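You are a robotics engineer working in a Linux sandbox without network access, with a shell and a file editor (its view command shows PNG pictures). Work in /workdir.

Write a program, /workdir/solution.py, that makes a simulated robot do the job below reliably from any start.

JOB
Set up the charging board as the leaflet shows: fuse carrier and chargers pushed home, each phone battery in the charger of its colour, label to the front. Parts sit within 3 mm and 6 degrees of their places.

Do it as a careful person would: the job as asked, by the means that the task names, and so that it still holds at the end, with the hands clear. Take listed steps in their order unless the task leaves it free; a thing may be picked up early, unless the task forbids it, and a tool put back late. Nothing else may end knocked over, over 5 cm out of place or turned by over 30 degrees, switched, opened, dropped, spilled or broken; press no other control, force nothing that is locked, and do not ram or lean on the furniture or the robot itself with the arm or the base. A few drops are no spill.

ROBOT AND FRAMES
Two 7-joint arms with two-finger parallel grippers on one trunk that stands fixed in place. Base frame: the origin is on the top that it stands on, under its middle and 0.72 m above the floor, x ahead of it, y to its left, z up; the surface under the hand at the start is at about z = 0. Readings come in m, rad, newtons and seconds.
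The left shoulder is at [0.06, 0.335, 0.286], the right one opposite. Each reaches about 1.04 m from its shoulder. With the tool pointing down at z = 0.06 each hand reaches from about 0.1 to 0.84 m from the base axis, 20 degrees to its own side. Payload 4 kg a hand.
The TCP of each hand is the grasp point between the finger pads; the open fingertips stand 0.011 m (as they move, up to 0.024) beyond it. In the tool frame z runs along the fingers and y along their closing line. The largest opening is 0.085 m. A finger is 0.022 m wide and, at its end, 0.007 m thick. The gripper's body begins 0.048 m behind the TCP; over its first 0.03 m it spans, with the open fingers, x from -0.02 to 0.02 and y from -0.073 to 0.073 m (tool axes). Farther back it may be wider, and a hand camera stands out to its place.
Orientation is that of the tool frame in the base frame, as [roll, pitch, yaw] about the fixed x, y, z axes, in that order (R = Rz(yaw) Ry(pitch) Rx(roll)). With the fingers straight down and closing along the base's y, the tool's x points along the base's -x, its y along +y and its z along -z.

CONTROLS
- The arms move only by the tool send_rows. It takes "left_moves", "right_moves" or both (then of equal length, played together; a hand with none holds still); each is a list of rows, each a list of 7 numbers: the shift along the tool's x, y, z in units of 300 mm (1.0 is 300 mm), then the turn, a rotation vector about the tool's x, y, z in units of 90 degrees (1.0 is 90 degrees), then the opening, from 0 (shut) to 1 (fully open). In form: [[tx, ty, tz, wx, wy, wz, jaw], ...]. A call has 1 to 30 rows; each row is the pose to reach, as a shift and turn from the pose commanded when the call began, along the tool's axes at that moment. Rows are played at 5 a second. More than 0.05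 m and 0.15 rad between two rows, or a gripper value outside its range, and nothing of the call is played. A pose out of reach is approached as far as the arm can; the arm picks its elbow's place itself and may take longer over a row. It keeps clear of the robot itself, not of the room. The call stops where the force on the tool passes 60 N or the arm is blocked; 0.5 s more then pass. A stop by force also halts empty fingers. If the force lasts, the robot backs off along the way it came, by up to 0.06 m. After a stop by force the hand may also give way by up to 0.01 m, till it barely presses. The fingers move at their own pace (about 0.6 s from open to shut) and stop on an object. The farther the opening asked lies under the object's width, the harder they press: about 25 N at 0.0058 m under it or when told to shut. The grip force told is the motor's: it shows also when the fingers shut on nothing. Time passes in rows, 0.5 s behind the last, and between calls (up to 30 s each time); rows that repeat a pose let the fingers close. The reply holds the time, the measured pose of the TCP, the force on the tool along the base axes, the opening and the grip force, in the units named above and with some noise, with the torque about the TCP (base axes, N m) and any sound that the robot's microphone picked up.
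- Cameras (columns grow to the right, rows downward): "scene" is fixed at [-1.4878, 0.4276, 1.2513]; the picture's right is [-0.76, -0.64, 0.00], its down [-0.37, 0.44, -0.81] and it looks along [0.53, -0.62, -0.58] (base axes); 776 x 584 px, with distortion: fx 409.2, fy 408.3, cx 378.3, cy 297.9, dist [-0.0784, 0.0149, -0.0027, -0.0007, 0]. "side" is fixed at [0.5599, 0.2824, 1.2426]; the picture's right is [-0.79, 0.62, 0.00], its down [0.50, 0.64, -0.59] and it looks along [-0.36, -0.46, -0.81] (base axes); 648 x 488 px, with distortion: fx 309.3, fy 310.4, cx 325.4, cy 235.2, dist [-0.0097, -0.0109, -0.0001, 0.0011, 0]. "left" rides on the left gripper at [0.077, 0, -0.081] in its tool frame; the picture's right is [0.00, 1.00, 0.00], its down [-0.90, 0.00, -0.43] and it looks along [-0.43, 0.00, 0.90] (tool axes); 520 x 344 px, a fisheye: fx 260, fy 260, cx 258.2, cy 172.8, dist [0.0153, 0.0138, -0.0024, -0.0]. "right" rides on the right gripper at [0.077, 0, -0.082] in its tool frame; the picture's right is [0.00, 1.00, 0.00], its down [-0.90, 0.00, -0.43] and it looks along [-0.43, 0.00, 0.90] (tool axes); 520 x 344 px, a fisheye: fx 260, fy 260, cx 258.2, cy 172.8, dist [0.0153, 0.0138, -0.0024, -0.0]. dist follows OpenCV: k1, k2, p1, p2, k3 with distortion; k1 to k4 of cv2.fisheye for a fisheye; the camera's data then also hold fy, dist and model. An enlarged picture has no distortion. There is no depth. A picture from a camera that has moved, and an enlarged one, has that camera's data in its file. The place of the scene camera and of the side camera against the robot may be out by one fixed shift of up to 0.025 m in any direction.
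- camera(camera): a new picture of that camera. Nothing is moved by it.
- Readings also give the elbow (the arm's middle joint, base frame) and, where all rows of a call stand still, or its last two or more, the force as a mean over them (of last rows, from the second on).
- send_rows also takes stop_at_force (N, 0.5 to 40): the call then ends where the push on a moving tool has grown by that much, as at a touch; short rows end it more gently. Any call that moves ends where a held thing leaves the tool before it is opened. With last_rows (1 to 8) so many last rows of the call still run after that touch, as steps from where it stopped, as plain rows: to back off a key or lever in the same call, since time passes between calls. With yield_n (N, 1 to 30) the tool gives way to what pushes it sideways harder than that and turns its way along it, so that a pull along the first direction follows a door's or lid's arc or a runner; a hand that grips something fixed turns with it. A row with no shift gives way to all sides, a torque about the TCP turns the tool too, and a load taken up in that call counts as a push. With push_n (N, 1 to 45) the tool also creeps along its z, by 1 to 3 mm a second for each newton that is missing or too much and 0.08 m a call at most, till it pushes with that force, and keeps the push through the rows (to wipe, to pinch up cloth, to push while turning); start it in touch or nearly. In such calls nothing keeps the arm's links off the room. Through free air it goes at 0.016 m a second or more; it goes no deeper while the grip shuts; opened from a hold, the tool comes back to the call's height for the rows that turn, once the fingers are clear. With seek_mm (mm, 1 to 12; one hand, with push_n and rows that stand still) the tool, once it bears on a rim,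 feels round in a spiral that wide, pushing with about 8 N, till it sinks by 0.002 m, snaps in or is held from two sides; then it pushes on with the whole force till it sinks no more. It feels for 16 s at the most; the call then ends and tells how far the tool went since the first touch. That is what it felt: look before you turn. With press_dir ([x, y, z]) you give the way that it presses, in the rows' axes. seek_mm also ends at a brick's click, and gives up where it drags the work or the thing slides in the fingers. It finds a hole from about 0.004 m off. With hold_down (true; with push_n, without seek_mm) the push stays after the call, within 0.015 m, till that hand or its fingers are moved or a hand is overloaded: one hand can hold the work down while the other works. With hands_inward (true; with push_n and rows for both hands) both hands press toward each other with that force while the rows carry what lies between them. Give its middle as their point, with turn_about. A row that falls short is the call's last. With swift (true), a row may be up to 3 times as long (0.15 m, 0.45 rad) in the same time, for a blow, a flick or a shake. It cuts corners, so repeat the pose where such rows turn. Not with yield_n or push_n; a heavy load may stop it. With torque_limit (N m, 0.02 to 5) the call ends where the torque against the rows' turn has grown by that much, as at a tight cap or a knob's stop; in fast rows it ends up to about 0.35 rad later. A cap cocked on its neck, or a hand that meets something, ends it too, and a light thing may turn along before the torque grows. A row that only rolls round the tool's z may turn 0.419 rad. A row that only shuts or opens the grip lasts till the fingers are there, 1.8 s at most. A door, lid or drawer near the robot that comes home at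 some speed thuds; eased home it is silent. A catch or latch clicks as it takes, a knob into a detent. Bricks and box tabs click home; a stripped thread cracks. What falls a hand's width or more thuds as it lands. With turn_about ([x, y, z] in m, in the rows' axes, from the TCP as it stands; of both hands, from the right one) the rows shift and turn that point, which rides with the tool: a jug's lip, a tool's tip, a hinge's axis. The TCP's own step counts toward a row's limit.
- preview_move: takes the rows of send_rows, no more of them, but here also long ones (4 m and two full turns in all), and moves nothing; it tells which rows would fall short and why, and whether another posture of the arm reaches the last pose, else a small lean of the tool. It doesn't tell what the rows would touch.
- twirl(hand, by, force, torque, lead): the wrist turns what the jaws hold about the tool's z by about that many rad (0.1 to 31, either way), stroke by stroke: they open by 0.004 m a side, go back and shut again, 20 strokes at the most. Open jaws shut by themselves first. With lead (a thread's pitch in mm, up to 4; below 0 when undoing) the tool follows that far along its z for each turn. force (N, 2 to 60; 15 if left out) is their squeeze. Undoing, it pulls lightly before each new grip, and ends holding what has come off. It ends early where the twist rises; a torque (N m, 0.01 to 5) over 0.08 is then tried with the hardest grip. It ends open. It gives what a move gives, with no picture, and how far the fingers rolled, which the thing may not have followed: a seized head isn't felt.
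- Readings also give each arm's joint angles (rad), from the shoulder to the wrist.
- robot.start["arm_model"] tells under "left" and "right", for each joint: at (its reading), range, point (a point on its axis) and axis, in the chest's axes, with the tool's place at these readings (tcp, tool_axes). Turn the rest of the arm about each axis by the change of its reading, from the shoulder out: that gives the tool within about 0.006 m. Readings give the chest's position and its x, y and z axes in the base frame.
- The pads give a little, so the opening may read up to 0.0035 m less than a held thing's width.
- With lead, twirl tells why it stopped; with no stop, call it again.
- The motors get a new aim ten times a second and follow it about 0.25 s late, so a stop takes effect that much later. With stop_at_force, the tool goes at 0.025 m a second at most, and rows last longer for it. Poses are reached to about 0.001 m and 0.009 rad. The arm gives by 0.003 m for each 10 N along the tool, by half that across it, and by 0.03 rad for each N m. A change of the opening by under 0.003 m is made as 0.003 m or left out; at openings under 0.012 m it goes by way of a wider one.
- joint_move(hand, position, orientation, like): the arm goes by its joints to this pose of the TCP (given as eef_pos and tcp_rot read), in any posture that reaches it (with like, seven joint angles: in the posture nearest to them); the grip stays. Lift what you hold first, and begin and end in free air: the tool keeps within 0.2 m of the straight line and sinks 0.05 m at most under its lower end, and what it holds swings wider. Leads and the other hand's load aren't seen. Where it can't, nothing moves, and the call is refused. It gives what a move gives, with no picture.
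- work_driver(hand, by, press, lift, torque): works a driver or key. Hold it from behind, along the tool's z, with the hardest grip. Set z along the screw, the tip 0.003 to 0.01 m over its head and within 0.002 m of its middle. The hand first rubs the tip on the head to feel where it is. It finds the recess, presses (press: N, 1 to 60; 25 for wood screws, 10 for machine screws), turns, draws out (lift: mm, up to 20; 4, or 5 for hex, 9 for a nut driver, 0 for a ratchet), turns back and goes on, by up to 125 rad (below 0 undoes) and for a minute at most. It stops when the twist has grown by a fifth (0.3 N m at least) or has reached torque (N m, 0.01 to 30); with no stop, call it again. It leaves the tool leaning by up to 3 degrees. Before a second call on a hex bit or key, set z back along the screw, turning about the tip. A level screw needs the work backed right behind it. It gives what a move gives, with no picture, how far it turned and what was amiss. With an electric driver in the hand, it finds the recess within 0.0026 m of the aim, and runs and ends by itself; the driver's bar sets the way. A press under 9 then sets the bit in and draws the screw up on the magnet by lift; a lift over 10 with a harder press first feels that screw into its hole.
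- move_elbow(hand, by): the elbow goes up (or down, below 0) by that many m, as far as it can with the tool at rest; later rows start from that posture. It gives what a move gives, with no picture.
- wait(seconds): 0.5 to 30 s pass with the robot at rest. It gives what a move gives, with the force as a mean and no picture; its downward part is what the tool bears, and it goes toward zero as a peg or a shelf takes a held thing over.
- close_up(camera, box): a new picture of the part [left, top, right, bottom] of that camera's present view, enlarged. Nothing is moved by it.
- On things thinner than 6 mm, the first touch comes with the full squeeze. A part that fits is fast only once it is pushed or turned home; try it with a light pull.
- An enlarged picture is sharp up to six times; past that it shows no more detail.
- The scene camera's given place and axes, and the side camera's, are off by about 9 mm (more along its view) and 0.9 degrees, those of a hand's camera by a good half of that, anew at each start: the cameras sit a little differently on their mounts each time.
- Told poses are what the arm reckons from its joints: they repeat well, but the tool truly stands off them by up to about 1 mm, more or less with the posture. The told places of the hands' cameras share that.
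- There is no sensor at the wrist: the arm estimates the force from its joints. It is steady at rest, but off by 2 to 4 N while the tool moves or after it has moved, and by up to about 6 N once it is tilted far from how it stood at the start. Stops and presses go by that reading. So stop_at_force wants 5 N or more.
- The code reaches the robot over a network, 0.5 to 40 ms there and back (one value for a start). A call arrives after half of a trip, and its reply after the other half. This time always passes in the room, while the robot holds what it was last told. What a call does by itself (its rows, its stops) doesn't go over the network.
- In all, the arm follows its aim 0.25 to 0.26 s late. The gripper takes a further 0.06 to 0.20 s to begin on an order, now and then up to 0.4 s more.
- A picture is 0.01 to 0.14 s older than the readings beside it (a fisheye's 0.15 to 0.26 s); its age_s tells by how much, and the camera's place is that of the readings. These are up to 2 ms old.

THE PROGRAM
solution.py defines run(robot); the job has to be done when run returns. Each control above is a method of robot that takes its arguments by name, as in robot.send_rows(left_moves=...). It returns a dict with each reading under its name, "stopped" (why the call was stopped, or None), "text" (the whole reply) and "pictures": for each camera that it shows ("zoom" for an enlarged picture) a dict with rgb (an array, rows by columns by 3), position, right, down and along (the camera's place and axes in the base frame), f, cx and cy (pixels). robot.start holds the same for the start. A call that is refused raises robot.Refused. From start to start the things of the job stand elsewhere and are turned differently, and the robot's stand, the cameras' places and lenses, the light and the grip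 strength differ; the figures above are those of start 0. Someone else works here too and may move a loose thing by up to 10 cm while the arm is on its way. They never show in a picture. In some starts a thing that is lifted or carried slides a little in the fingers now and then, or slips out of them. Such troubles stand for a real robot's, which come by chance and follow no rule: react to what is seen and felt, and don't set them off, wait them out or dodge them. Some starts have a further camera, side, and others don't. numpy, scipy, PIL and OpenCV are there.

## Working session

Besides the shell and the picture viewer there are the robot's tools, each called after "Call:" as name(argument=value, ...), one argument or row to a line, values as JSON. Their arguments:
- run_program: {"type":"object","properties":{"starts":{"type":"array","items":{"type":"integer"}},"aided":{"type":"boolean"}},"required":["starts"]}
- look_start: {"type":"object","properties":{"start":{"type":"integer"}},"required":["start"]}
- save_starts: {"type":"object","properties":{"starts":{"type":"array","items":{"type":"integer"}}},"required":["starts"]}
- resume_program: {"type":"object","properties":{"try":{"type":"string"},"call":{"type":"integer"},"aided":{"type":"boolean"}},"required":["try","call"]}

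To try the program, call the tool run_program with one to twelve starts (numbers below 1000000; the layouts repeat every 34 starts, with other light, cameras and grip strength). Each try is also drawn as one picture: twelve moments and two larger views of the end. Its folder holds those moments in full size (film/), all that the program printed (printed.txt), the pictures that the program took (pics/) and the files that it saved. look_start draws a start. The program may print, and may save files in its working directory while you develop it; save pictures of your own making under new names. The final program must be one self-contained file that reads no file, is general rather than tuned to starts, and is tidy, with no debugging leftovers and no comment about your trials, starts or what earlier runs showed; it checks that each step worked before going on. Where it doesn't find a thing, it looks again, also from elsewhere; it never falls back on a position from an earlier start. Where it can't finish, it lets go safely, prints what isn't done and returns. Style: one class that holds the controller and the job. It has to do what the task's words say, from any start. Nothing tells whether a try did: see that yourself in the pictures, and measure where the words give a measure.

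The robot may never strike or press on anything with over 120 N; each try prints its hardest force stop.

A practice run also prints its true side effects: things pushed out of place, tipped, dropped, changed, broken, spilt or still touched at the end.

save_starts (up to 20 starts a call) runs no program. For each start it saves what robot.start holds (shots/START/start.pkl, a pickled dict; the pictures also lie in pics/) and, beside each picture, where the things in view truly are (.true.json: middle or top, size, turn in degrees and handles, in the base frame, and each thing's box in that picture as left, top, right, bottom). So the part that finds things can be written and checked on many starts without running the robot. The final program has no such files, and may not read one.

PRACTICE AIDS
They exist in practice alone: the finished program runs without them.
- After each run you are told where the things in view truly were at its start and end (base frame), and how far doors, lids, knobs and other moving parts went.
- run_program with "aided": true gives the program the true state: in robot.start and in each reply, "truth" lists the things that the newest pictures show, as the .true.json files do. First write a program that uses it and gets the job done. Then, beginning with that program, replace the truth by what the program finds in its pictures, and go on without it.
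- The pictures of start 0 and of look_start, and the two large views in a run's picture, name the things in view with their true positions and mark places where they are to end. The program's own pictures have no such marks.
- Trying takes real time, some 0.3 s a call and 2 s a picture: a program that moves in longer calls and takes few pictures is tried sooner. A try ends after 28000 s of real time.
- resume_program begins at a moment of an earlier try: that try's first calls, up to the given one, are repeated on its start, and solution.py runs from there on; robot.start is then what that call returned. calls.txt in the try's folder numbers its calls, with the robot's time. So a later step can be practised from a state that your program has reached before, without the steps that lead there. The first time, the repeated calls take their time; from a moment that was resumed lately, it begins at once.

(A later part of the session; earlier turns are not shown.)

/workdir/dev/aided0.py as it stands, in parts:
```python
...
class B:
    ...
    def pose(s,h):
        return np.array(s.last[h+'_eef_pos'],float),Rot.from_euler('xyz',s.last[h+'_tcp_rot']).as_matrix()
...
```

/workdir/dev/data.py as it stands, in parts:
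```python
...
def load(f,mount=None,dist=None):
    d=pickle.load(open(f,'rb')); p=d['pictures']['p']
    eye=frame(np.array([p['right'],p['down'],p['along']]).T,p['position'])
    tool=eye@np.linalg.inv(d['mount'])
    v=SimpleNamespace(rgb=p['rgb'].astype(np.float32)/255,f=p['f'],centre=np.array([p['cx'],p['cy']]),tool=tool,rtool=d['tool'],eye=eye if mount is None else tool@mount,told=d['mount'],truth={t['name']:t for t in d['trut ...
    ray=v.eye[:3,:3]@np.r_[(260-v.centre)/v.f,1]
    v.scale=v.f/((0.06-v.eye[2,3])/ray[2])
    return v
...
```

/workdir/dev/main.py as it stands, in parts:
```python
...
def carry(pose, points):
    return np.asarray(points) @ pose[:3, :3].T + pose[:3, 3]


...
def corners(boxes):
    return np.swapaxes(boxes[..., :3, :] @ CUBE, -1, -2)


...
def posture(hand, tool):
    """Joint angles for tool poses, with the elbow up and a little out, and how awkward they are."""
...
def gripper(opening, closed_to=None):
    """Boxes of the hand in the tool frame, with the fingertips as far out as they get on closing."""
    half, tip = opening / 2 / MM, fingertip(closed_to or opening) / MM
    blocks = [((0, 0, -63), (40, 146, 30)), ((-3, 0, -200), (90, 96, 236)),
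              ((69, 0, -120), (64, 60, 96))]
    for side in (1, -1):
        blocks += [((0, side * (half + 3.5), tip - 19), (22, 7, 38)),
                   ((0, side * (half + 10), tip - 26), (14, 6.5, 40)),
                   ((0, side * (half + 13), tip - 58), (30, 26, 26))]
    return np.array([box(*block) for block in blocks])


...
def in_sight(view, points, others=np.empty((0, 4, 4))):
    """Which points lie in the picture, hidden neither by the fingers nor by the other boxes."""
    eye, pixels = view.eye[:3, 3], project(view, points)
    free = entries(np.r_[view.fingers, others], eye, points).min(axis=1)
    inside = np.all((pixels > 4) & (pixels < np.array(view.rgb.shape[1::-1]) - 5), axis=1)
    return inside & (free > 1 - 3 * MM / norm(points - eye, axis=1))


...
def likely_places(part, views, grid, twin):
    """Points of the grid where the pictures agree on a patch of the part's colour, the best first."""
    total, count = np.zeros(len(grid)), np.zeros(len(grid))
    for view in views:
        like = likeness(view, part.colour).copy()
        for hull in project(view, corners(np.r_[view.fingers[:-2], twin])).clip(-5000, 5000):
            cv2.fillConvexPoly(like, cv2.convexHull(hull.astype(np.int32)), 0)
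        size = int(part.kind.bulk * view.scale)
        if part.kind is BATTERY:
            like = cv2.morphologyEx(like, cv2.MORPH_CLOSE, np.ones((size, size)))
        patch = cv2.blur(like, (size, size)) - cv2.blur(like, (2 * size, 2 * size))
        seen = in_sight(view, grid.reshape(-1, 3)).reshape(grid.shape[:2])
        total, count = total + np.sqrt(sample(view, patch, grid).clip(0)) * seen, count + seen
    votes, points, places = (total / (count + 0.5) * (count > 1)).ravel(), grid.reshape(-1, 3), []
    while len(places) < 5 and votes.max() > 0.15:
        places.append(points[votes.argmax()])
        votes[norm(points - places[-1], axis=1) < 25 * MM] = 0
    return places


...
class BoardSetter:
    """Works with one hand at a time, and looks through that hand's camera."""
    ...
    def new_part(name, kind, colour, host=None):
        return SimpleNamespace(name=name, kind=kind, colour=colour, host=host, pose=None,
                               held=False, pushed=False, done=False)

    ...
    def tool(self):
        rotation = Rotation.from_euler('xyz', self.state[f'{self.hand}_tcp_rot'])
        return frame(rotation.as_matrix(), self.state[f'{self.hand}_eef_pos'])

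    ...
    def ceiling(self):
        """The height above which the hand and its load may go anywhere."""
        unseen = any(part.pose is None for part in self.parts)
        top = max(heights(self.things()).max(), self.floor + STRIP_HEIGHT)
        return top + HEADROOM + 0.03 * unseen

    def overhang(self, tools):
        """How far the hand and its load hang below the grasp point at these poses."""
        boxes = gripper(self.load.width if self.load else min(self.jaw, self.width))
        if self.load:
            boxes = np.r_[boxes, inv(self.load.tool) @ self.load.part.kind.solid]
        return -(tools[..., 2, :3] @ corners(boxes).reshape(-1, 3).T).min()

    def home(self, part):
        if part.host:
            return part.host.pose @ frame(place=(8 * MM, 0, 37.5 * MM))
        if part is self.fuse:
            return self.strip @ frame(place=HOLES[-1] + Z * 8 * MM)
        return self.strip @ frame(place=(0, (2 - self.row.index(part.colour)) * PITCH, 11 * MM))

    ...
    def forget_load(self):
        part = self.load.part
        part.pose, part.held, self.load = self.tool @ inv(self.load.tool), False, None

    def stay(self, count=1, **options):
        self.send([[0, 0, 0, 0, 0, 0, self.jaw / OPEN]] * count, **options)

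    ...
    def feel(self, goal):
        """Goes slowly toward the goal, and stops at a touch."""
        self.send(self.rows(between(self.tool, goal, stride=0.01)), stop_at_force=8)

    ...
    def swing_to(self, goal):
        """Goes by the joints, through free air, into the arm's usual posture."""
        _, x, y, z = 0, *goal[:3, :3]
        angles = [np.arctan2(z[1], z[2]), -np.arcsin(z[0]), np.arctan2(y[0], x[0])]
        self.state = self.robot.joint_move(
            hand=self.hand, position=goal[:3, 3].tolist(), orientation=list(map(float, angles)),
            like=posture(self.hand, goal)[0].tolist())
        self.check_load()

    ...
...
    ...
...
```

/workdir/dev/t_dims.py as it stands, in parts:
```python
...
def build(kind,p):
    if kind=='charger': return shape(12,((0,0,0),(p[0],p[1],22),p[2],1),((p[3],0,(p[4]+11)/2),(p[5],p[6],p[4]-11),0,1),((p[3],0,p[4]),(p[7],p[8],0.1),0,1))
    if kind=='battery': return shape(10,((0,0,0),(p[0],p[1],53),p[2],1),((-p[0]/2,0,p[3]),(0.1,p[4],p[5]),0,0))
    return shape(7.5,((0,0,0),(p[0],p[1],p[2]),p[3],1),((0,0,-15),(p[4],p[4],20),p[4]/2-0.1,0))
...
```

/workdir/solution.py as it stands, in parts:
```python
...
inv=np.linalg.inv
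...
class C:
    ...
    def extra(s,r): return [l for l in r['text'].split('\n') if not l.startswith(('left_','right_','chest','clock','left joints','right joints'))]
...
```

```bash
        camera = self.cameras[self.hand]
        local = carry(inv(self.tool @ camera.mount @ camera.error), point)
        middle = camera.centre + camera.f * np.arctan2(norm(local[:2]), local[2]) * unit(local[:2])
        half = camera.f * radius / norm(local)
        part = np.clip([middle - half, middle + half], 0, np.subtract(camera.size, 1))
        picture = self.robot.close_up(camera=self.hand, box=part.ravel().tolist())['pictures']['zoom']
        return SimpleNamespace(
            rgb=np.asarray(picture['rgb'], np.float32) / 255, eye=self.told_eye(picture) @ camera.error,
            f=picture['f'], centre=np.array([picture['cx'], picture['cy']]), layers={},
            scale=picture['f'] / local[2], fingers=self.tool @ np.roll(gripper(self.width), -3, axis=0)[:-2])

    def look(self, point, offset, radius, rotation=DOWN):
        """A picture from the given offset, or from higher up where the hand cannot go there."""
        camera, offset = self.cameras[self.hand], np.array(offset)
        goal = frame(rotation, point + offset - rotation @ camera.mount[:3, 3])
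        lacking = self.ceiling() - heights(goal @ gripper(OPEN)).min()
        goal = shifted(goal, offset / offset[2] * max(0, lacking))
        goal = min((shifted(goal, Z * lift) for lift in np.arange(6) * 0.03),
                   key=lambda pose: max(1, posture(self.hand, pose)[1]) + pose[2, 3])
        self.travel(goal, OPEN)
        return self.snap(point, radius)

    def find_strip(self):
        """Finds the strip by its holes, looking from straight before it in the end."""
        height = self.floor + STRIP_HEIGHT
        for x, y in product((0.45, 0.35, 0.55), (0, -0.15, 0.15)):
            place = np.array([x, y, height])
            for _ in range(3):
                votes, strip = match_strip(self.look(place, (-0.1, 0, 0.3), 0.23), height)
                if votes < 6:
                    break
                if votes > 10 and norm((strip[:3, 3] - place)[:2]) < 0.04:
                    return strip
                place = np.r_[strip[:2, 3], height]
        raise RuntimeError('the strip is not to be seen')

    def calibrate(self):
        """Measures the strip, and how this hand's camera sits, from pictures at many angles."""
        side, camera = SIDES[self.hand], self.cameras[self.hand]
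        stations = [(0.03, 0.25, 0, 0, 0), (-0.04, 0.18, 0, 0.4, 0), (0.1, 0.18, -0.5, 0, 0),
                    (0, 0.18, 0.45, -0.3, 0), (0.03, 0.18, 0, -0.5, 1.5), (0.07, 0.19, 0, 0, 3),
                    (0, 0.19, 0, 0, 1.5), (0.1, 0.18, 0, 0, 0)]
        for further in (1, 1.2, 1.4):
            strip, views = self.find_strip(), []
            for along, distance, roll, pitch, yaw in stations:
                rotation = turn(X * side * roll) @ turn(Y * pitch) @ turn(Z * side * yaw) @ DOWN
                offset = -rotation @ camera.mount[:3, 2] * distance * further
                views.append(self.look(carry(strip, Y * side * along), offset, distance / 2, rotation))
            try:
                error, self.strip = adjust(views, strip)
            except RuntimeError:
                continue
            camera.error, self.floor = camera.error @ error, self.strip[2, 3] - STRIP_HEIGHT
            return
        raise RuntimeError(f'the {self.hand} camera could not be measured against the strip')

    def read_leaflet(self):
        """Reads which charger goes into which socket from the leaflet behind the strip."""
        for pitch, y in product((-0.5, -0.3), (-0.14, -0.06, -0.22, 0.04, 0.14)):
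            place = carry(self.strip, (0.16, y, -0.01))
            self.row = read_row(self.look(place, (-0.28, 0.04, 0.22), 0.13, turn(Y * pitch) @ DOWN))
            if self.row:
                return
        raise RuntimeError('the leaflet could not be read')

    def detect(self, part, views, xs, ys, guesses=()):
        """Looks for a part over an area of these pictures, and keeps its pose if it is there."""
        levels = self.floor + np.array([5, 15, 28, 40, 55, 70, 85, 100]) * MM
        grid = np.stack(np.meshgrid(xs, ys, levels), axis=-1).reshape(len(ys), -1, 3)
        twins = [other.pose @ other.kind.solid for other in self.parts
                 if other is not part and other.colour == part.colour and other.pose is not None]
        best = 0, None
        for place in [*guesses, *likely_places(part, views, grid, np.reshape(twins, (-1, 4, 4)))]:
            facing = [view for view in views if in_sight(view, place[None])[0]]
            facing = sorted(facing, key=lambda view: norm(view.eye[:3, 3] - place))[:3]
            fit = recognise(part, facing, place, self.things_near(place, part), self.floor)
            best = max(best, fit, key=lambda fit: fit[0])
            if best[0] > 1.3 * RECOGNISED:
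                break
        if best[0] > RECOGNISED:
            part.pose = best[1]
        return best[0] > RECOGNISED

    def search(self):
        """Looks over the whole mat, from ever other places, for the parts whose place is unknown."""
        views = []
        for x, aside in ((0.36, 0), (0.48, 0), (0.3, 0.06)):
            for hand in sorted(SIDES, key=lambda hand: hand != self.hand):
                self.use(hand)
                views += [self.look(np.array([x, y * SIDES[hand], self.floor]), (-0.12, aside, 0.29), 0.2)
                          for y in (0.38, 0.24, 0.1)]
            missing = [part.name for part in self.parts if part.pose is None and not self.detect(
                part, views, np.arange(0.16, 0.6, 0.005), np.arange(-0.52, 0.52, 0.005))]
            if not missing:
                return
        raise RuntimeError(f'not to be seen: {", ".join(missing)}')

    def inspect(self, part, place, angle=0.0):
        """Measures a part and its neighbours from two sides. Gives the pictures if it is there."""
        self.use_hand_near(place)
        views = [self.look(place, turn(Z * angle) @ [-0.09, side * 0.07, 0.18], 0.075)
                 for side in np.array([1, -1]) * (1 if self.tool[1, 3] > place[1] else -1)]
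        area = np.arange(-0.07, 0.07, 0.003)
        if not self.detect(part, views, place[0] + area, place[1] + area, [place]):
            return None
        if part is self.fuse and part.pose[2, 2] > 0.7 and reads_upside_down(views, part.pose):
            part.pose = part.pose @ frame(turn(Z * np.pi))
        for other in self.parts:
            if other is not part and other.pose is not None and apart(other.pose, part.pose)[0] < 0.06:
                self.remeasure(other, views, stiffness(other.pose, (2, 2, 1), (3, 3, 3)))
        return views

    def remeasure(self, part, views, hold):
        """Corrects a part's pose by these pictures. Tells whether it is still about there."""
        others = self.things_near(part.pose[:3, 3], part)
        if self.load:
            others = np.r_[others, self.tool @ inv(self.load.tool) @ self.load.part.kind.solid]
        score, pose = refine(part, views, part.pose, (4, 4, 2, 2, 1.2, 1.2), others, hold)
        there = score > 0.8 * RECOGNISED and apart(pose, part.pose)[0] < 6 * MM
        if there:
            part.pose = pose
        return there

    def locate(self, part):
        """Finds a part where it was last, else anywhere, and measures it from close by."""
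        for angle in (0, 0, 0.5, -0.5):
            if part.pose is None:
                self.search()
            place, part.pose = part.pose[:3, 3], None
            views = self.inspect(part, place, angle)
            if views and norm(part.pose[:3, 3] - place) < 0.03:
                return views
        raise RuntimeError('it could not be measured')

    def note_stands(self):
        """Adds the rails, the battery holders and the fuse carrier's tube to what is in the way."""
        def on_floor(pose, *block):
            heading = np.arctan2(pose[1, 0], pose[0, 0])
            return frame(turn(Z * heading), [*pose[:2, 3], self.floor]) @ box(*block)

        self.stands = [on_floor(part.pose, (0, 0, 6), (16, 44, 12))
                       for part in self.batteries if part.pose[2, 2] > 0.95]
        places = np.array([part.pose[:3, 3] for part in self.chargers])
        lines = [(part.pose, carry(inv(part.pose), places) / MM) for part in self.chargers]
        line, local = max(lines, key=lambda line: np.sum(np.abs(line[1][:, 0]) < 4))
        along = local[np.abs(local[:, 0]) < 4, 1]
        length = np.ptp(along) + 60 + 140 * (len(places) - len(along))
        self.stands += [on_floor(line, (x, (along.min() + along.max()) / 2, 12.5), (6, length, 25))
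                        for x in (-23, 23)]
        views = self.locate(self.fuse)
        first, second = (on_level(view, dark_spots(view), self.floor + 18 * MM) for view in views)
        tubes = [a for a, b in product(first, second) if norm(a - b) < 2.5 * MM
                 and norm(a - self.fuse.pose[:3, 3]) > 14 * MM]
        if self.fuse.pose[2, 2] > 0.9:
            tubes = [self.fuse.pose[:3, 3]]
        self.stands += [on_floor(frame(place=tube), (0, 0, 9), (14.5, 14.5, 18)) for tube in tubes]

    def check_strip(self):
        """Follows the strip, with all that is in it, if it has been moved."""
        seated = [part for part in self.chargers if part.done]
        if seated:
            expected = self.home(seated[0])
            self.locate(seated[0])
            change = seated[0].pose @ inv(expected)
        else:
            change = self.find_strip() @ inv(self.strip)
        strip = change @ self.strip
        strip = frame(turn(Z * np.arctan2(strip[1, 0], strip[0, 0])), [*strip[:2, 3], self.strip[2, 3]])
        if norm(carry(strip, SCREWS) - carry(self.strip, SCREWS), axis=1).max() > 6 * MM:
            self.strip = strip
            for part in self.parts:
                if part.done:
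                    part.pose = self.home(part)

    # Planning.

    def best_move(self, part, hand, pose, targets):
        """The cheapest pinch that takes a part from a pose to one of the (target, added cost)."""
        leaflet = self.strip @ frame(turn(Y * 0.62), (0.11, 0, -0.06)) @ box((50, 0, 165), (100, 900, 330))
        obstacles = [np.r_[inv(at) @ np.r_[self.things_near(at[:3, 3], part, 0.14), [leaflet]],
                           part.kind.solid] for at in (pose, *(target for target, _ in targets))]
        options, best = pinches(part.kind, pose), SimpleNamespace(cost=WORST_COST, target=None)
        tools = np.reshape([pinch.tool for pinch in options], (-1, 4, 4))
        at_start = [pinch.cost for pinch in options] + strain(hand, pose @ tools)
        costs = np.array([at_start + added + strain(hand, target @ tools) for target, added in targets])
        crowded = {}
        for goal, index in zip(*np.unravel_index(np.argsort(costs, axis=None), costs.shape)):
            pinch, cost = options[index], costs[goal, index]
            if cost >= best.cost:
                break
            openings = pinch.width + np.array([4.5, 8, 14]) * MM
            if index not in crowded:
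                crowded[index] = crowding(pinch, openings, obstacles[0])
            if cost + crowded[index].min() < best.cost:
                from_above = SimpleNamespace(**{**vars(pinch), 'up': targets[goal][0][2, :3]})
                total = cost + crowded[index] + crowding(from_above, openings, obstacles[1 + goal]) / 2
                if total.min() < best.cost:
                    best = SimpleNamespace(**{**vars(pinch), 'cost': total.min()}, hand=hand, part=part,
                                           opening=openings[total.argmin()], target=targets[goal][0])
        return best

    def resting_places(self, part):
        """Poses of a part lying on the freest spot of the mat before the strip."""
        things = self.things(part)[1:]
        spots = [np.array([x, y, self.floor]) for x in np.arange(-0.17, -0.11, 0.02) + self.strip[0, 3]
                 for y in np.arange(-0.14, 0.14, 0.02)]
        spot = max(spots, key=lambda spot: gaps(frame(np.eye(3) * MM, spot)[None], things).min())
        poses = [frame(turn(Z * heading * np.pi / 4) @ rest, spot)
                 for rest in LYING[:2 if part.kind is BATTERY else 4] for heading in range(8)]
        return [shifted(pose, Z * (self.floor - heights(pose @ part.kind.solid).min())) for pose in poses]

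    def plan(self, part):
        """A move into the part's seat, or else to a place on the mat from which there is one."""
        home, count = self.home(part), part.kind.headings
        seats = [(home @ frame(turn(Z * 2 * np.pi * k / count)), DETOUR_COST * (k > 0))
                 for k in range(count)]
        hands, moves = sorted(SIDES, key=lambda hand: -SIDES[hand] * part.pose[1, 3]), []
        for resting, hand in product((False, True), hands):
            targets = seats
            if resting:
                targets = [(pose, self.best_move(part, hand, pose, seats).cost / 2 + DETOUR_COST)
                           for pose in self.resting_places(part)]
            moves.append(self.best_move(part, hand, part.pose, targets))
            moves[-1].resting = resting
            if moves[-1].cost < WORST_COST / 2:
                break
        move = min(moves, key=lambda move: move.cost)
        if move.target is None:
            raise RuntimeError('the fingers cannot get at it')
        return move

    # Handling.

    def pick(self, move):
        part = move.part
        self.use(move.hand)
        self.jaw = move.opening if self.tool[2, 3] > self.ceiling() else self.jaw
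        up, goal = part.pose[:3, :3] @ move.up, part.pose @ move.tool
        depth = heights(part.pose @ part.kind.solid).max() - heights(goal @ gripper(move.width)).min()
        self.travel(shifted(goal, up * (depth + 15 * MM)), move.opening)
        view = self.snap(part.pose[:3, 3], 0.05)
        if not self.remeasure(part, [view], stiffness(np.eye(4), (1, 1, 0.3), (0.5, 0.5, 1))):
            raise RuntimeError('it is no longer where it was')
        goal = part.pose @ move.tool
        self.glide(shifted(goal, up * (depth + 8 * MM)))
        self.feel(goal)
        if apart(self.tool, goal)[0] > 2.5 * MM:
            raise RuntimeError('something is in the way of the fingers')
        self.set_jaw(0)
        if not -4 * MM < self.width - move.width < 2.5 * MM:
            self.set_jaw(move.opening)
            raise RuntimeError('the fingers did not close on it')
        taken = inv(part.pose) @ self.tool
        move.tool = move.tool @ frame(place=(inv(move.tool) @ taken)[:3, 3] * [1, 0, 1])
        move.origin, move.width, part.held, part.pushed, self.load = part.pose, self.width, True, False, move
        self.glide(shifted(self.tool, up * 20 * MM), stride=0.008)

    def check_grip(self, view):
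        """Measures how the load sits between the pads, where it may have slid."""
        move, tool = self.load, self.tool
        pose, downhill = tool @ inv(move.tool), unit(tool[2, 1] * tool[:3, 1] - Z)
        hold = stiffness(tool, (1.5, 0.3, 2), (0.5, 2, 0.5))
        fits = [refine(move.part, [view], shifted(pose, downhill * slide * MM), (4, 4, 2, 2, 1.2, 1.2),
                       np.empty((0, 4, 4)), hold) for slide in range(0, 25, 4)]
        score, pose = max(fits, key=lambda fit: fit[0] - 0.002 * apart(fit[1], pose)[0] / MM)
        if score > 0.7 * RECOGNISED:
            move.tool = inv(pose) @ tool

    def check_seat(self, part, view):
        """Corrects the place of a part's seat by a picture from just above it."""
        if part.host:
            return self.remeasure(part.host, [view], stiffness(self.strip, (2, 2, 0.3), (0.2, 0.2, 0.7)))
        holes, spots = match_holes(view, self.strip, 7 * MM)
        if len(holes):
            seen = on_level(view, spots, self.strip[2, 3])
            self.strip = shifted(self.strip, np.median(seen - carry(self.strip, holes), axis=0))
        return len(holes) > 0

    def hover(self, target):
        goal = target @ self.load.tool
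        self.travel(shifted(goal, Z * (self.ceiling() + self.overhang(goal) - goal[2, 3])))

    def insert(self, move, trust_seat):
        """Lowers the load into its seat as far as it goes freely, and pushes it if held from above."""
        part = move.part
        heading = inv(self.home(part)) @ move.target

        def height():
            return (self.tool @ inv(move.tool))[2, 3] - self.home(part)[2, 3]

        self.hover(move.target)
        for _ in range(3):
            middle = self.home(part)[:3, 3] + Z * height() / 2
            view = self.snap(middle, 0.08)
            self.check_grip(view)
            if not (self.check_seat(part, view) or trust_seat):
                raise RuntimeError('its seat is not where it was')
            goal = self.home(part) @ heading @ move.tool
            self.glide(shifted(goal, Z * height()))
            self.feel(shifted(goal, -Z * 3 * MM))
            downward = (-self.tool[2, :3]).tolist()
            if height() > part.kind.catch + 5 * MM:
                self.stay(push_n=9, seek_mm=4, press_dir=downward)
            if height() < part.kind.catch + 5 * MM:
                break
            self.glide(shifted(goal, Z * (height() + 15 * MM)), stride=0.008)
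        else:
            raise RuntimeError('it does not enter its seat')
        if downward[2] > 0.9 and apart(heading, np.eye(4))[1] < 0.1:
            self.stay(8, push_n=part.kind.push, press_dir=downward)
            part.pushed = part.kind is BATTERY or 'snap' in self.state['text']
        self.release()

    def lay_down(self, target):
        self.hover(target)
        self.check_grip(self.snap((self.tool @ inv(self.load.tool))[:3, 3], 0.06))
        goal = target @ self.load.tool
        self.glide(shifted(goal, Z * (self.tool[2, 3] - goal[2, 3])))
        self.feel(shifted(goal, -Z * MM))
        self.release()

    def release(self):
        opening = self.load.opening
        self.forget_load()
        self.set_jaw(opening)
        self.glide(shifted(self.tool, Z * 25 * MM), stride=0.01)

    def press(self, part):
        """Presses a part home from above, with the fingers shut."""
        top = corners(part.pose @ part.kind.solid).reshape(-1, 3)
        spot = top[np.argsort(top[:, 2])[-4:]].mean(axis=0)
        goal = frame(self.strip[:3, :3] @ DOWN, spot + Z * fingertip(0))
        self.travel(shifted(goal, Z * 10 * MM), 0)
        self.feel(shifted(goal, -Z * (part.kind.catch + 4 * MM)))
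        self.stay(8, push_n=1.2 * part.kind.push)
        self.glide(shifted(goal, Z * 10 * MM))
        part.pushed = True

    def let_go(self):
        """Puts a load back where it was taken, or lowers it where it is, and lifts the hand clear."""
        try:
            if self.load:
                self.lay_down(self.load.origin)
        except self.setbacks:
            if self.load:
                self.feel(shifted(self.tool, Z * (self.floor - self.tool[2, 3])))
                self.release()
        self.rise(self.ceiling() + self.overhang(self.tool))

    # The job.

    def fit(self, part):
        """Looks at a part and does what it still needs, until it is seen to be home."""
        part.done, setback = False, False
        for _ in range(ATTEMPTS):
            try:
                if setback:
                    self.let_go()
                    self.check_strip()
                self.locate(part)
                offset = inv(self.home(part)) @ part.pose
                aside, above, angle = norm(offset[:2, 3]), offset[2, 3], norm(turn_vector(offset))
                in_seat = aside < 3 * MM and above < part.kind.catch + 5 * MM and angle < np.radians(6)
                if in_seat and part.pushed and above < 2.5 * MM:
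                    part.done = True
                    return
                if in_seat:
                    self.press(part)
                elif part.pushed and not setback:
                    raise RuntimeError('it does not look seated')
                else:
                    move = self.plan(part)
                    self.pick(move)
                    if move.resting:
                        self.lay_down(move.target)
                    else:
                        self.insert(move, trust_seat=setback)
                setback = False
            except self.setbacks as trouble:
                print(f'{part.name}: {trouble}; looking again')
                setback = True
        raise RuntimeError(f'the {part.name} could not be fitted')

    def review(self):
        """Looks along the finished board, and goes back to any part that is not in its place."""
        for y in (2, 0.5, -1, -2.5):
            place = carry(self.strip, (0, y * PITCH, 0.03))
            self.use_hand_near(place)
            views = [self.look(place, (-0.12, side * 0.05, 0.18), 0.1) for side in (1, -1)]
            for part in self.parts:
                if abs(carry(inv(self.strip), part.pose[:3, 3])[1] / PITCH - y) < 0.75:
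                    there = self.remeasure(part, views, stiffness(self.strip, (3, 3, 3), (4, 4, 4)))
                    distance, angle = apart(part.pose, self.home(part))
                    if not (there and distance < 3 * MM and angle < np.radians(6)):
                        self.fit(part)

    def prepare(self):
        for self.hand in SIDES:
            self.swing_to(self.parking_place())
        self.calibrate()
        self.read_leaflet()
        self.use('left')
        self.calibrate()
        self.search()
        self.note_stands()

    def run(self):
        try:
            self.prepare()
            for part in self.parts:
                self.fit(part)
            self.review()
        except self.setbacks as trouble:
            print(f'Stopped: {trouble}')
        try:
            self.let_go()
            self.travel(self.parking_place(), OPEN)
        except self.setbacks as trouble:
            print(f'The {self.hand} hand is not parked: {trouble}')
        left = [part.name for part in self.parts if not part.done]
        print(f'Not done: {", ".join(left)}' if left else 'The charging board is set up.')


def run(robot):
    BoardSetter(robot).run()
EOF
wc -l dev/main.py; python3 -c "
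import sys; sys.path.insert(0,'dev'); import main"
```

```text
1144 dev/main.py
```

```bash
cd /workdir && python3 - <<'E'
import re
s=open('dev/main.py').read()
def rep(a,b,n=1):
    global s
    assert s.count(a)>=1,a
    s=s.replace(a,b) if n==0 else s.replace(a,b,n)
rep('''    blocks = [((0, 0, -63), (40, 146, 30)), ((-3, 0, -200), (90, 96, 236)),
              ((69, 0, -120), (64, 60, 96))]
''','''    blocks = [((69, 0, -120), (64, 60, 96)), ((-3, 0, -200), (90, 96, 236)),
              ((0, 0, -63), (40, 146, 30))]
''')
rep("fingers=self.tool @ np.roll(gripper(self.width), -3, axis=0)[:-2])","fingers=self.tool @ gripper(self.width)[2:])")
rep("view.fingers[:-2]","view.fingers")
rep('''        _, x, y, z = 0, *goal[:3, :3]
        angles = [np.arctan2(z[1], z[2]), -np.arcsin(z[0]), np.arctan2(y[0], x[0])]
        self.state = self.robot.joint_move(
            hand=self.hand, position=goal[:3, 3].tolist(), orientation=list(map(float, angles)),
            like=posture(self.hand, goal)[0].tolist())
''','''        self.state = self.robot.joint_move(
            hand=self.hand, position=goal[:3, 3].tolist(), like=posture(self.hand, goal)[0].tolist(),
            orientation=Rotation.from_matrix(goal[:3, :3]).as_euler('xyz').tolist())
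''')
rep("        self.jaw = move.opening if self.tool[2, 3] > self.ceiling() else self.jaw\n","")
rep("gripper(self.load.width if self.load else min(self.jaw, self.width))","gripper(self.width)")
rep("stride=0.01)), stop_at_force=8)","stride=0.01)[:30]), stop_at_force=8)")
rep('''            self.forget_load()
            raise RuntimeError('it slipped out of the fingers')
''','''            part = self.load.part
            self.forget_load()
            part.pose, part.guess = None, np.r_[self.tool[:2, 3], self.floor + 0.02]
            raise RuntimeError('it slipped out of the fingers')
''')
rep("host=host, pose=None,\n                               held","host=host, pose=None,\n                               guess=None, held")
rep('''            if part.pose is None:
                self.search()
            place, part.pose = part.pose[:3, 3], None
            views = self.inspect(part, place, angle)
            if views and norm(part.pose[:3, 3] - place) < 0.03:
                return views
''','''            if part.pose is None and part.guess is None:
                self.search()
            place, part.guess = part.guess if part.pose is None else part.pose[:3, 3], None
            views = self.inspect(part, place, angle)
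            if not views:
                part.pose = None
            elif norm(part.pose[:3, 3] - place) < 0.03:
                return views
''')
open('dev/main.py','w').write(s)
E
cat > dev/wrap.py <<'EOF'


# ---- development wrapper (not part of the final program)
import pickle, time, traceback, builtins
LOG = open('log.txt', 'w', buffering=1)
np.set_printoptions(precision=1, suppress=True, linewidth=200)
def log(*a): builtins.print(*a, file=LOG)
def print(*a): builtins.print(*a); log('PRINT', *a)
def brief(T):
    if T is None: return 'None'
    return '%s%s' % (T[:3, 3] * 1000, Rotation.from_matrix(T[:3, :3]).as_euler('xyz', degrees=True))
import warnings; warnings.simplefilter('ignore')
DEV = SimpleNamespace(n=0, calls=0, truth={}, depth=0, job=None)
class Spy:
    def __init__(s, r): s._r = r; s.start = r.start; s.Refused = r.Refused
    def __getattr__(s, name):
        def call(**kw):
            DEV.calls += 1
            r = getattr(s._r, name)(**kw)
            for t in r.get('truth') or []: DEV.truth[t['name']] = t
            if name in ('send_rows', 'joint_move'):
                h = kw.get('hand') or ('left' if 'left_moves' in kw else 'right')
                ex = [l[:150] for l in r['text'].split('\n') if not l.startswith(('left_', 'right_', 'chest', 'clock', 'left joints', 'right joints'))]
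                opt = {k: v for k, v in kw.items() if k in ('stop_at_force', 'push_n', 'seek_mm')}
                log('    .%d %.1f %s %s' % (DEV.calls, r['clock'], 'JM' if name == 'joint_move' else len(kw[h + '_moves']), h[0]), np.array(r[h + '_eef_pos']) * 1000, 'F', r[h + '_force'], 'w%.1f' % (r[h + '_grip_width'] * 1000), 'q', np.array(r[h + '_joint angles']), 'el%.2f' % r[h + '_elbow'][2], opt or '', ex or '')
            if name == 'preview_move' and 'fall short' in r['text']: log('    PREVIEW', r['text'][:200].replace('\n', ' '))
            return r
        return call
def truth(part):
    t = DEV.truth.get(part.name)
    return '' if not t else 'TRUE %s yaw %s tilt %s' % (np.array(t['centre']) * 1000, (t['yaw'] + 270) % 360 - 180, t['tilt'])
def centre(part, pose):
    c = corners(pose @ part.kind.solid).reshape(-1, 3); l = corners(part.kind.solid).reshape(-1, 3)
    return carry(pose, (l.min(0) + l.max(0)) / 2) * 1000
def trace(name, after=None):
    f = getattr(BoardSetter, name)
    def g(self, *a, **k):
        t = time.process_time()
        try: r = f(self, *a, **k)
        except Exception as e:
            log('  %s FAILED %r' % (name, e)); raise
        log('  %s %.1fs' % (name, time.process_time() - t), after(self, r, *a) if after else '')
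        return r
    setattr(BoardSetter, name, g)
def dump(self, v, *a):
    DEV.n += 1; v.id = DEV.n
    if CONFIG.get('dump', True):
        pickle.dump(dict(vars(v), rgb=(v.rgb * 255).round().astype(np.uint8), layers={}, tool=self.tool, hand=self.hand, floor=self.floor, strip=self.strip, stands=self.stands, poses={p.name: p.pose for p in self.parts}, load=self.load and (self.load.part.name, self.load.tool), truth=dict(DEV.truth), point=a[0]), open('v%03d.pkl' % DEV.n, 'wb'))
    return 'v%03d' % DEV.n
trace('snap', dump)
trace('find_strip', lambda s, r: brief(r))
trace('calibrate', lambda s, r: 'error %s strip %s' % (brief(s.cameras[s.hand].error), brief(s.strip)))
trace('read_leaflet', lambda s, r: s.row)
trace('detect', lambda s, r, p, *a: '%s %s %s c%s %s' % (p.name, r, brief(p.pose), centre(p, p.pose) if r else '', truth(p)))
trace('remeasure', lambda s, r, p, *a: '%s %s %.2f %s c%s %s' % (p.name, r, DEV.last, brief(p.pose), centre(p, p.pose), truth(p)))
trace('note_stands', lambda s, r: [(b[:3, 3] * 1000).round().tolist() for b in s.stands[5:]])
trace('check_strip', lambda s, r: brief(s.strip))
trace('plan', lambda s, m, p: '%s %s cost %.1f open %.1f rest %s grip %s target %s' % (p.name, m.hand, m.cost, m.opening * 1000, m.resting, brief(m.tool), brief(m.target)))
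trace('pick', lambda s, r, m: brief(m.tool))
trace('check_grip', lambda s, r, v: 'grip %s c%s %s' % (brief(s.load.tool), centre(s.load.part, s.tool @ inv(s.load.tool)), truth(s.load.part)))
trace('check_seat', lambda s, r, p, v: '%s home %s' % (r, brief(s.home(p))))
trace('insert'); trace('press'); trace('lay_down'); trace('let_go'); trace('search'); trace('review')
trace('fit', lambda s, r, p: 'DONE %s offset %s %s' % (p.name, brief(inv(s.home(p)) @ p.pose), truth(p)))
_refine, _recognise, _match = refine, recognise, match_strip
def refine(*a):
    r = _refine(*a); DEV.last = r[0]
    if a[0].held: log('     inhand %.2f' % r[0], centre(a[0], r[1]))
    return r
def recognise(part, views, place, *a):
    r = _recognise(part, views, place, *a); log('     recognise', part.name, [v.id for v in views], place * 1000, '%.2f' % r[0], brief(r[1])); return r
def match_strip(*a):
    r = _match(*a); log('     votes %.1f' % r[0]); return r
def run(robot):
    job = DEV.job = BoardSetter(Spy(robot))
    if 'setup' in CONFIG: CONFIG['setup'](job)
    try: job.run()
    except Exception:
        log(traceback.format_exc()); builtins.print(traceback.format_exc()[-900:])
    log('CPU %.0f calls %d pictures %d' % (time.process_time(), DEV.calls, DEV.n))
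CONFIG = {}
EOF
cat > dev/build.sh <<'EOF'
#!/bin/bash
# build.sh [extra.py]: dev solution = main + wrapper + extra
cd /workdir; cat dev/main.py dev/wrap.py $1 > solution.py
EOF
chmod +x dev/build.sh; dev/build.sh; df -h /workdir | tail -1
```

```text
/dev/vda        252G  2.5G   79G   4% /
```

Call:
run_program(
  starts=[20],
  aided=true,
)

```text
start 20: the program ran to its end; ended at 129 s after 142 calls; force stops 0; side effects: none; picture: runs/016_start20/film.png
truly, at the start (base frame, m): red phone battery middle [0.322, -0.351, 0.039], turned -90.0 degrees; yellow phone battery middle [0.322, -0.195, 0.039], turned -90.0 degrees; green phone battery middle [0.322, -0.403, 0.039], turned -90.0 degrees; blue phone battery middle [0.322, -0.247, 0.039], turned -90.0 degrees; orange phone battery middle [0.322, -0.299, 0.039], turned -90.0 degrees; fuse carrier middle [0.44, -0.36, 0.03], turned -90.0 degrees; red charger middle [0.322, 0.195, 0.044], turned -90.0 degrees; yellow charger middle [0.322, 0.055, 0.044], turned -90.0 degrees; green charger middle [0.322, 0.335, 0.044], turned -90.0 degrees; blue charger middle [0.322, 0.125, 0.044], turned -90.0 degrees; orange charger middle [0.322, 0.265, 0.044], turned -90.0 degrees; charging strip middle [0.458, -0.03, 0.037], turned -90.0 degrees; grey work mat middle [0.38, -0.03, 0.019], turned -90.0 degrees; charging leaflet middle [0.675, -0.03, 0.133], turned -90.0 degrees; glue tube middle [0.63, 0.25, 0.042], turned -90.0 degrees; paste jar middle [0.63, 0.34, 0.036], turned -90.0 degrees
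truly, at the end (base frame, m): red phone battery middle [0.322, -0.351, 0.039], turned -90.0 degrees; yellow phone battery middle [0.322, -0.195, 0.039], turned -90.0 degrees; green phone battery middle [0.322, -0.403, 0.039], turned -90.0 degrees; blue phone battery middle [0.322, -0.247, 0.039], turned -90.0 degrees; orange phone battery middle [0.322, -0.299, 0.039], turned -90.0 degrees; fuse carrier middle [0.44, -0.36, 0.03], turned -90.0 degrees; red charger middle [0.322, 0.195, 0.044], turned -90.0 degrees; yellow charger middle [0.322, 0.055, 0.044], turned -90.0 degrees; green charger middle [0.322, 0.335, 0.044], turned -90.0 degrees; blue charger middle [0.322, 0.125, 0.044], turned -90.0 degrees; orange charger middle [0.322, 0.265, 0.044], turned -90.0 degrees; grey work mat middle [0.38, -0.03, 0.019], turned -90.0 degrees; charging strip middle [0.458, -0.03, 0.037], turned -90.0 degrees; blue cloth middle [0.273, 0.469, 0.021], its own corners [[0.346, 0.557, 0.001], [0.238, 0.537, 0.001], [0.216, 0.378, 0.001], [0.391, 0.474, 0.015]], 22% lying open; paste jar middle [0.63, 0.34, 0.036], turned -90.0 degrees; charging leaflet middle [0.675, -0.03, 0.133], turned -90.0 degrees
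d not self.detect(
                                                                             ~~~~~~~~~~~^
        part, views, np.arange(0.16, 0.6, 0.005), np.arange(-0.52, 0.52, 0.005))]
        ^^^^^^^^^^^^^^^^^^^^^^^^^^^^^^^^^^^^^^^^^^^^^^^^^^^^^^^^^^^^^^^^^^^^^^^^
  File "solution.py", line 1184, in g
    try: r = f(self, *a, **k)
             ~^^^^^^^^^^^^^^^
  File "solution.py", line 792, in detect
    for place in [*guesses, *likely_places(part, views, grid, np.reshape(twins, (-1, 4, 4)))]:
                             ~~~~~~~~~~~~~^^^^^^^^^^^^^^^^^^^^^^^^^^^^^^^^^^^^^^^^^^^^^^^^^^
  File "solution.py", line 527, in likely_places
    total, count = total + np.sqrt(sample(view, patch, grid).clip(0)) * seen, count + seen
                   ~~~~~~^~~~~~~~~~~~~~~~~~~~~~~~~~~~~~~~~~~~~~~~~~~~~~~~~~~
ValueError: operands could not be broadcast together with shapes (208,) (208,704)
```

```bash
cd /workdir && sed -i 's/total, count = np.zeros(len(grid)), np.zeros(len(grid))/total = count = 0/' dev/main.py && dev/build.sh && grep -v "^    \." runs/016_start20/log.txt | cut -c1-200 | head -50; grep "^    \." runs/016_start20/log.txt | cut -c1-170 | head -32
```

```text
  snap 0.0s v001
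     votes 20.0
  find_strip 0.5s [462.1  -6.   63. ][0.  0.  0.2]
  snap 0.0s v002
  snap 0.0s v003
  snap 0.0s v004
  snap 0.0s v005
  snap 0.0s v006
  snap 0.0s v007
  snap 0.0s v008
  snap 0.0s v009
  calibrate 1.4s error [-5.2 -2.  -0.5][0.  0.2 0.2] strip [460.2  -9.8  62.5][ 0.  0. -0.]
  snap 0.0s v010
  read_leaflet 0.1s ['red', 'yellow', 'green', 'blue', 'orange']
  snap 0.0s v011
     votes 19.8
  find_strip 0.3s [456.9  -4.2  63.8][0.  0.  0.2]
  snap 0.0s v012
  snap 0.0s v013
  snap 0.0s v014
  snap 0.0s v015
  snap 0.0s v016
  snap 0.0s v017
  snap 0.0s v018
  snap 0.0s v019
  calibrate 1.3s error [-3.2  2.3  3.5][-0.1 -0.4  0.1] strip [460.6 -10.1  61.9][ 0.  0. -0.]
  snap 0.0s v020
  snap 0.0s v021
  snap 0.0s v022
  snap 0.0s v023
  snap 0.0s v024
  snap 0.0s v025
  detect FAILED ValueError('operands could not be broadcast together with shapes (208,) (208,704) ')
  search FAILED ValueError('operands could not be broadcast together with shapes (208,) (208,704) ')
Traceback (most recent call last):
  File "solution.py", line 1221, in run
    try: job.run()
         ~~~~~~~^^
  File "solution.py", line 1129, in run
    self.prepare()
    ~~~~~~~~~~~~^^
  File "solution.py", line 1124, in prepare
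    self.search()
    ~~~~~~~~~~~^^
  File "solution.py", line 1184, in g
    try: r = f(self, *a, **k)
             ~^^^^^^^^^^^^^^^
  File "solution.py", line 811, in search
    missing = [part.name for part in self.parts if part.pose is None and not self.detect(
                                                                             ~~~~~~~~~~~^
```

Call:
run_program(
  starts=[20],
  aided=true,
)

```text
start 20: the program ran to its end; ended at 299 s after 212 calls; force stops 0; side effects: none; picture: runs/017_start20/film.png
truly, at the start (base frame, m): red phone battery middle [0.322, -0.351, 0.039], turned -90.0 degrees; yellow phone battery middle [0.322, -0.195, 0.039], turned -90.0 degrees; green phone battery middle [0.322, -0.403, 0.039], turned -90.0 degrees; blue phone battery middle [0.322, -0.247, 0.039], turned -90.0 degrees; orange phone battery middle [0.322, -0.299, 0.039], turned -90.0 degrees; fuse carrier middle [0.44, -0.36, 0.03], turned -90.0 degrees; red charger middle [0.322, 0.195, 0.044], turned -90.0 degrees; yellow charger middle [0.322, 0.055, 0.044], turned -90.0 degrees; green charger middle [0.322, 0.335, 0.044], turned -90.0 degrees; blue charger middle [0.322, 0.125, 0.044], turned -90.0 degrees; orange charger middle [0.322, 0.265, 0.044], turned -90.0 degrees; charging strip middle [0.458, -0.03, 0.037], turned -90.0 degrees; grey work mat middle [0.38, -0.03, 0.019], turned -90.0 degrees; charging leaflet middle [0.675, -0.03, 0.133], turned -90.0 degrees; glue tube middle [0.63, 0.25, 0.042], turned -90.0 degrees; paste jar middle [0.63, 0.34, 0.036], turned -90.0 degrees
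truly, at the end (base frame, m): red phone battery middle [0.322, -0.351, 0.039], turned -90.0 degrees; yellow phone battery middle [0.322, -0.195, 0.039], turned -90.0 degrees; green phone battery middle [0.322, -0.403, 0.039], turned -90.0 degrees; blue phone battery middle [0.322, -0.247, 0.039], turned -90.0 degrees; orange phone battery middle [0.322, -0.299, 0.039], turned -90.0 degrees; fuse carrier middle [0.44, -0.36, 0.03], turned -90.0 degrees; red charger middle [0.322, 0.195, 0.044], turned -90.0 degrees; yellow charger middle [0.322, 0.055, 0.044], turned -90.0 degrees; green charger middle [0.322, 0.335, 0.044], turned -90.0 degrees; blue charger middle [0.322, 0.125, 0.044], turned -90.0 degrees; orange charger middle [0.322, 0.265, 0.044], turned -90.0 degrees; blue cloth middle [0.273, 0.469, 0.021], its own corners [[0.346, 0.557, 0.001], [0.238, 0.537, 0.001], [0.216, 0.378, 0.001], [0.391, 0.474, 0.015]], 22% lying open; paste jar middle [0.63, 0.34, 0.036], turned -90.0 degrees; glue tube middle [0.63, 0.25, 0.042], turned -90.0 degrees; service tray middle [0.62, 0.56, 0.015], turned -90.0 degrees; supplies mat middle [0.68, 0.295, 0.006], turned -90.0 degrees
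Stopped: not to be seen: red charger, orange charger, blue charger, green charger, red phone battery, orange phone battery, blue phone battery, green phone battery
Not done: fuse carrier, yellow charger, red charger, orange charger, blue charger, green charger, yellow phone battery, red phone battery, orange phone battery, blue phone battery, green phone battery
```

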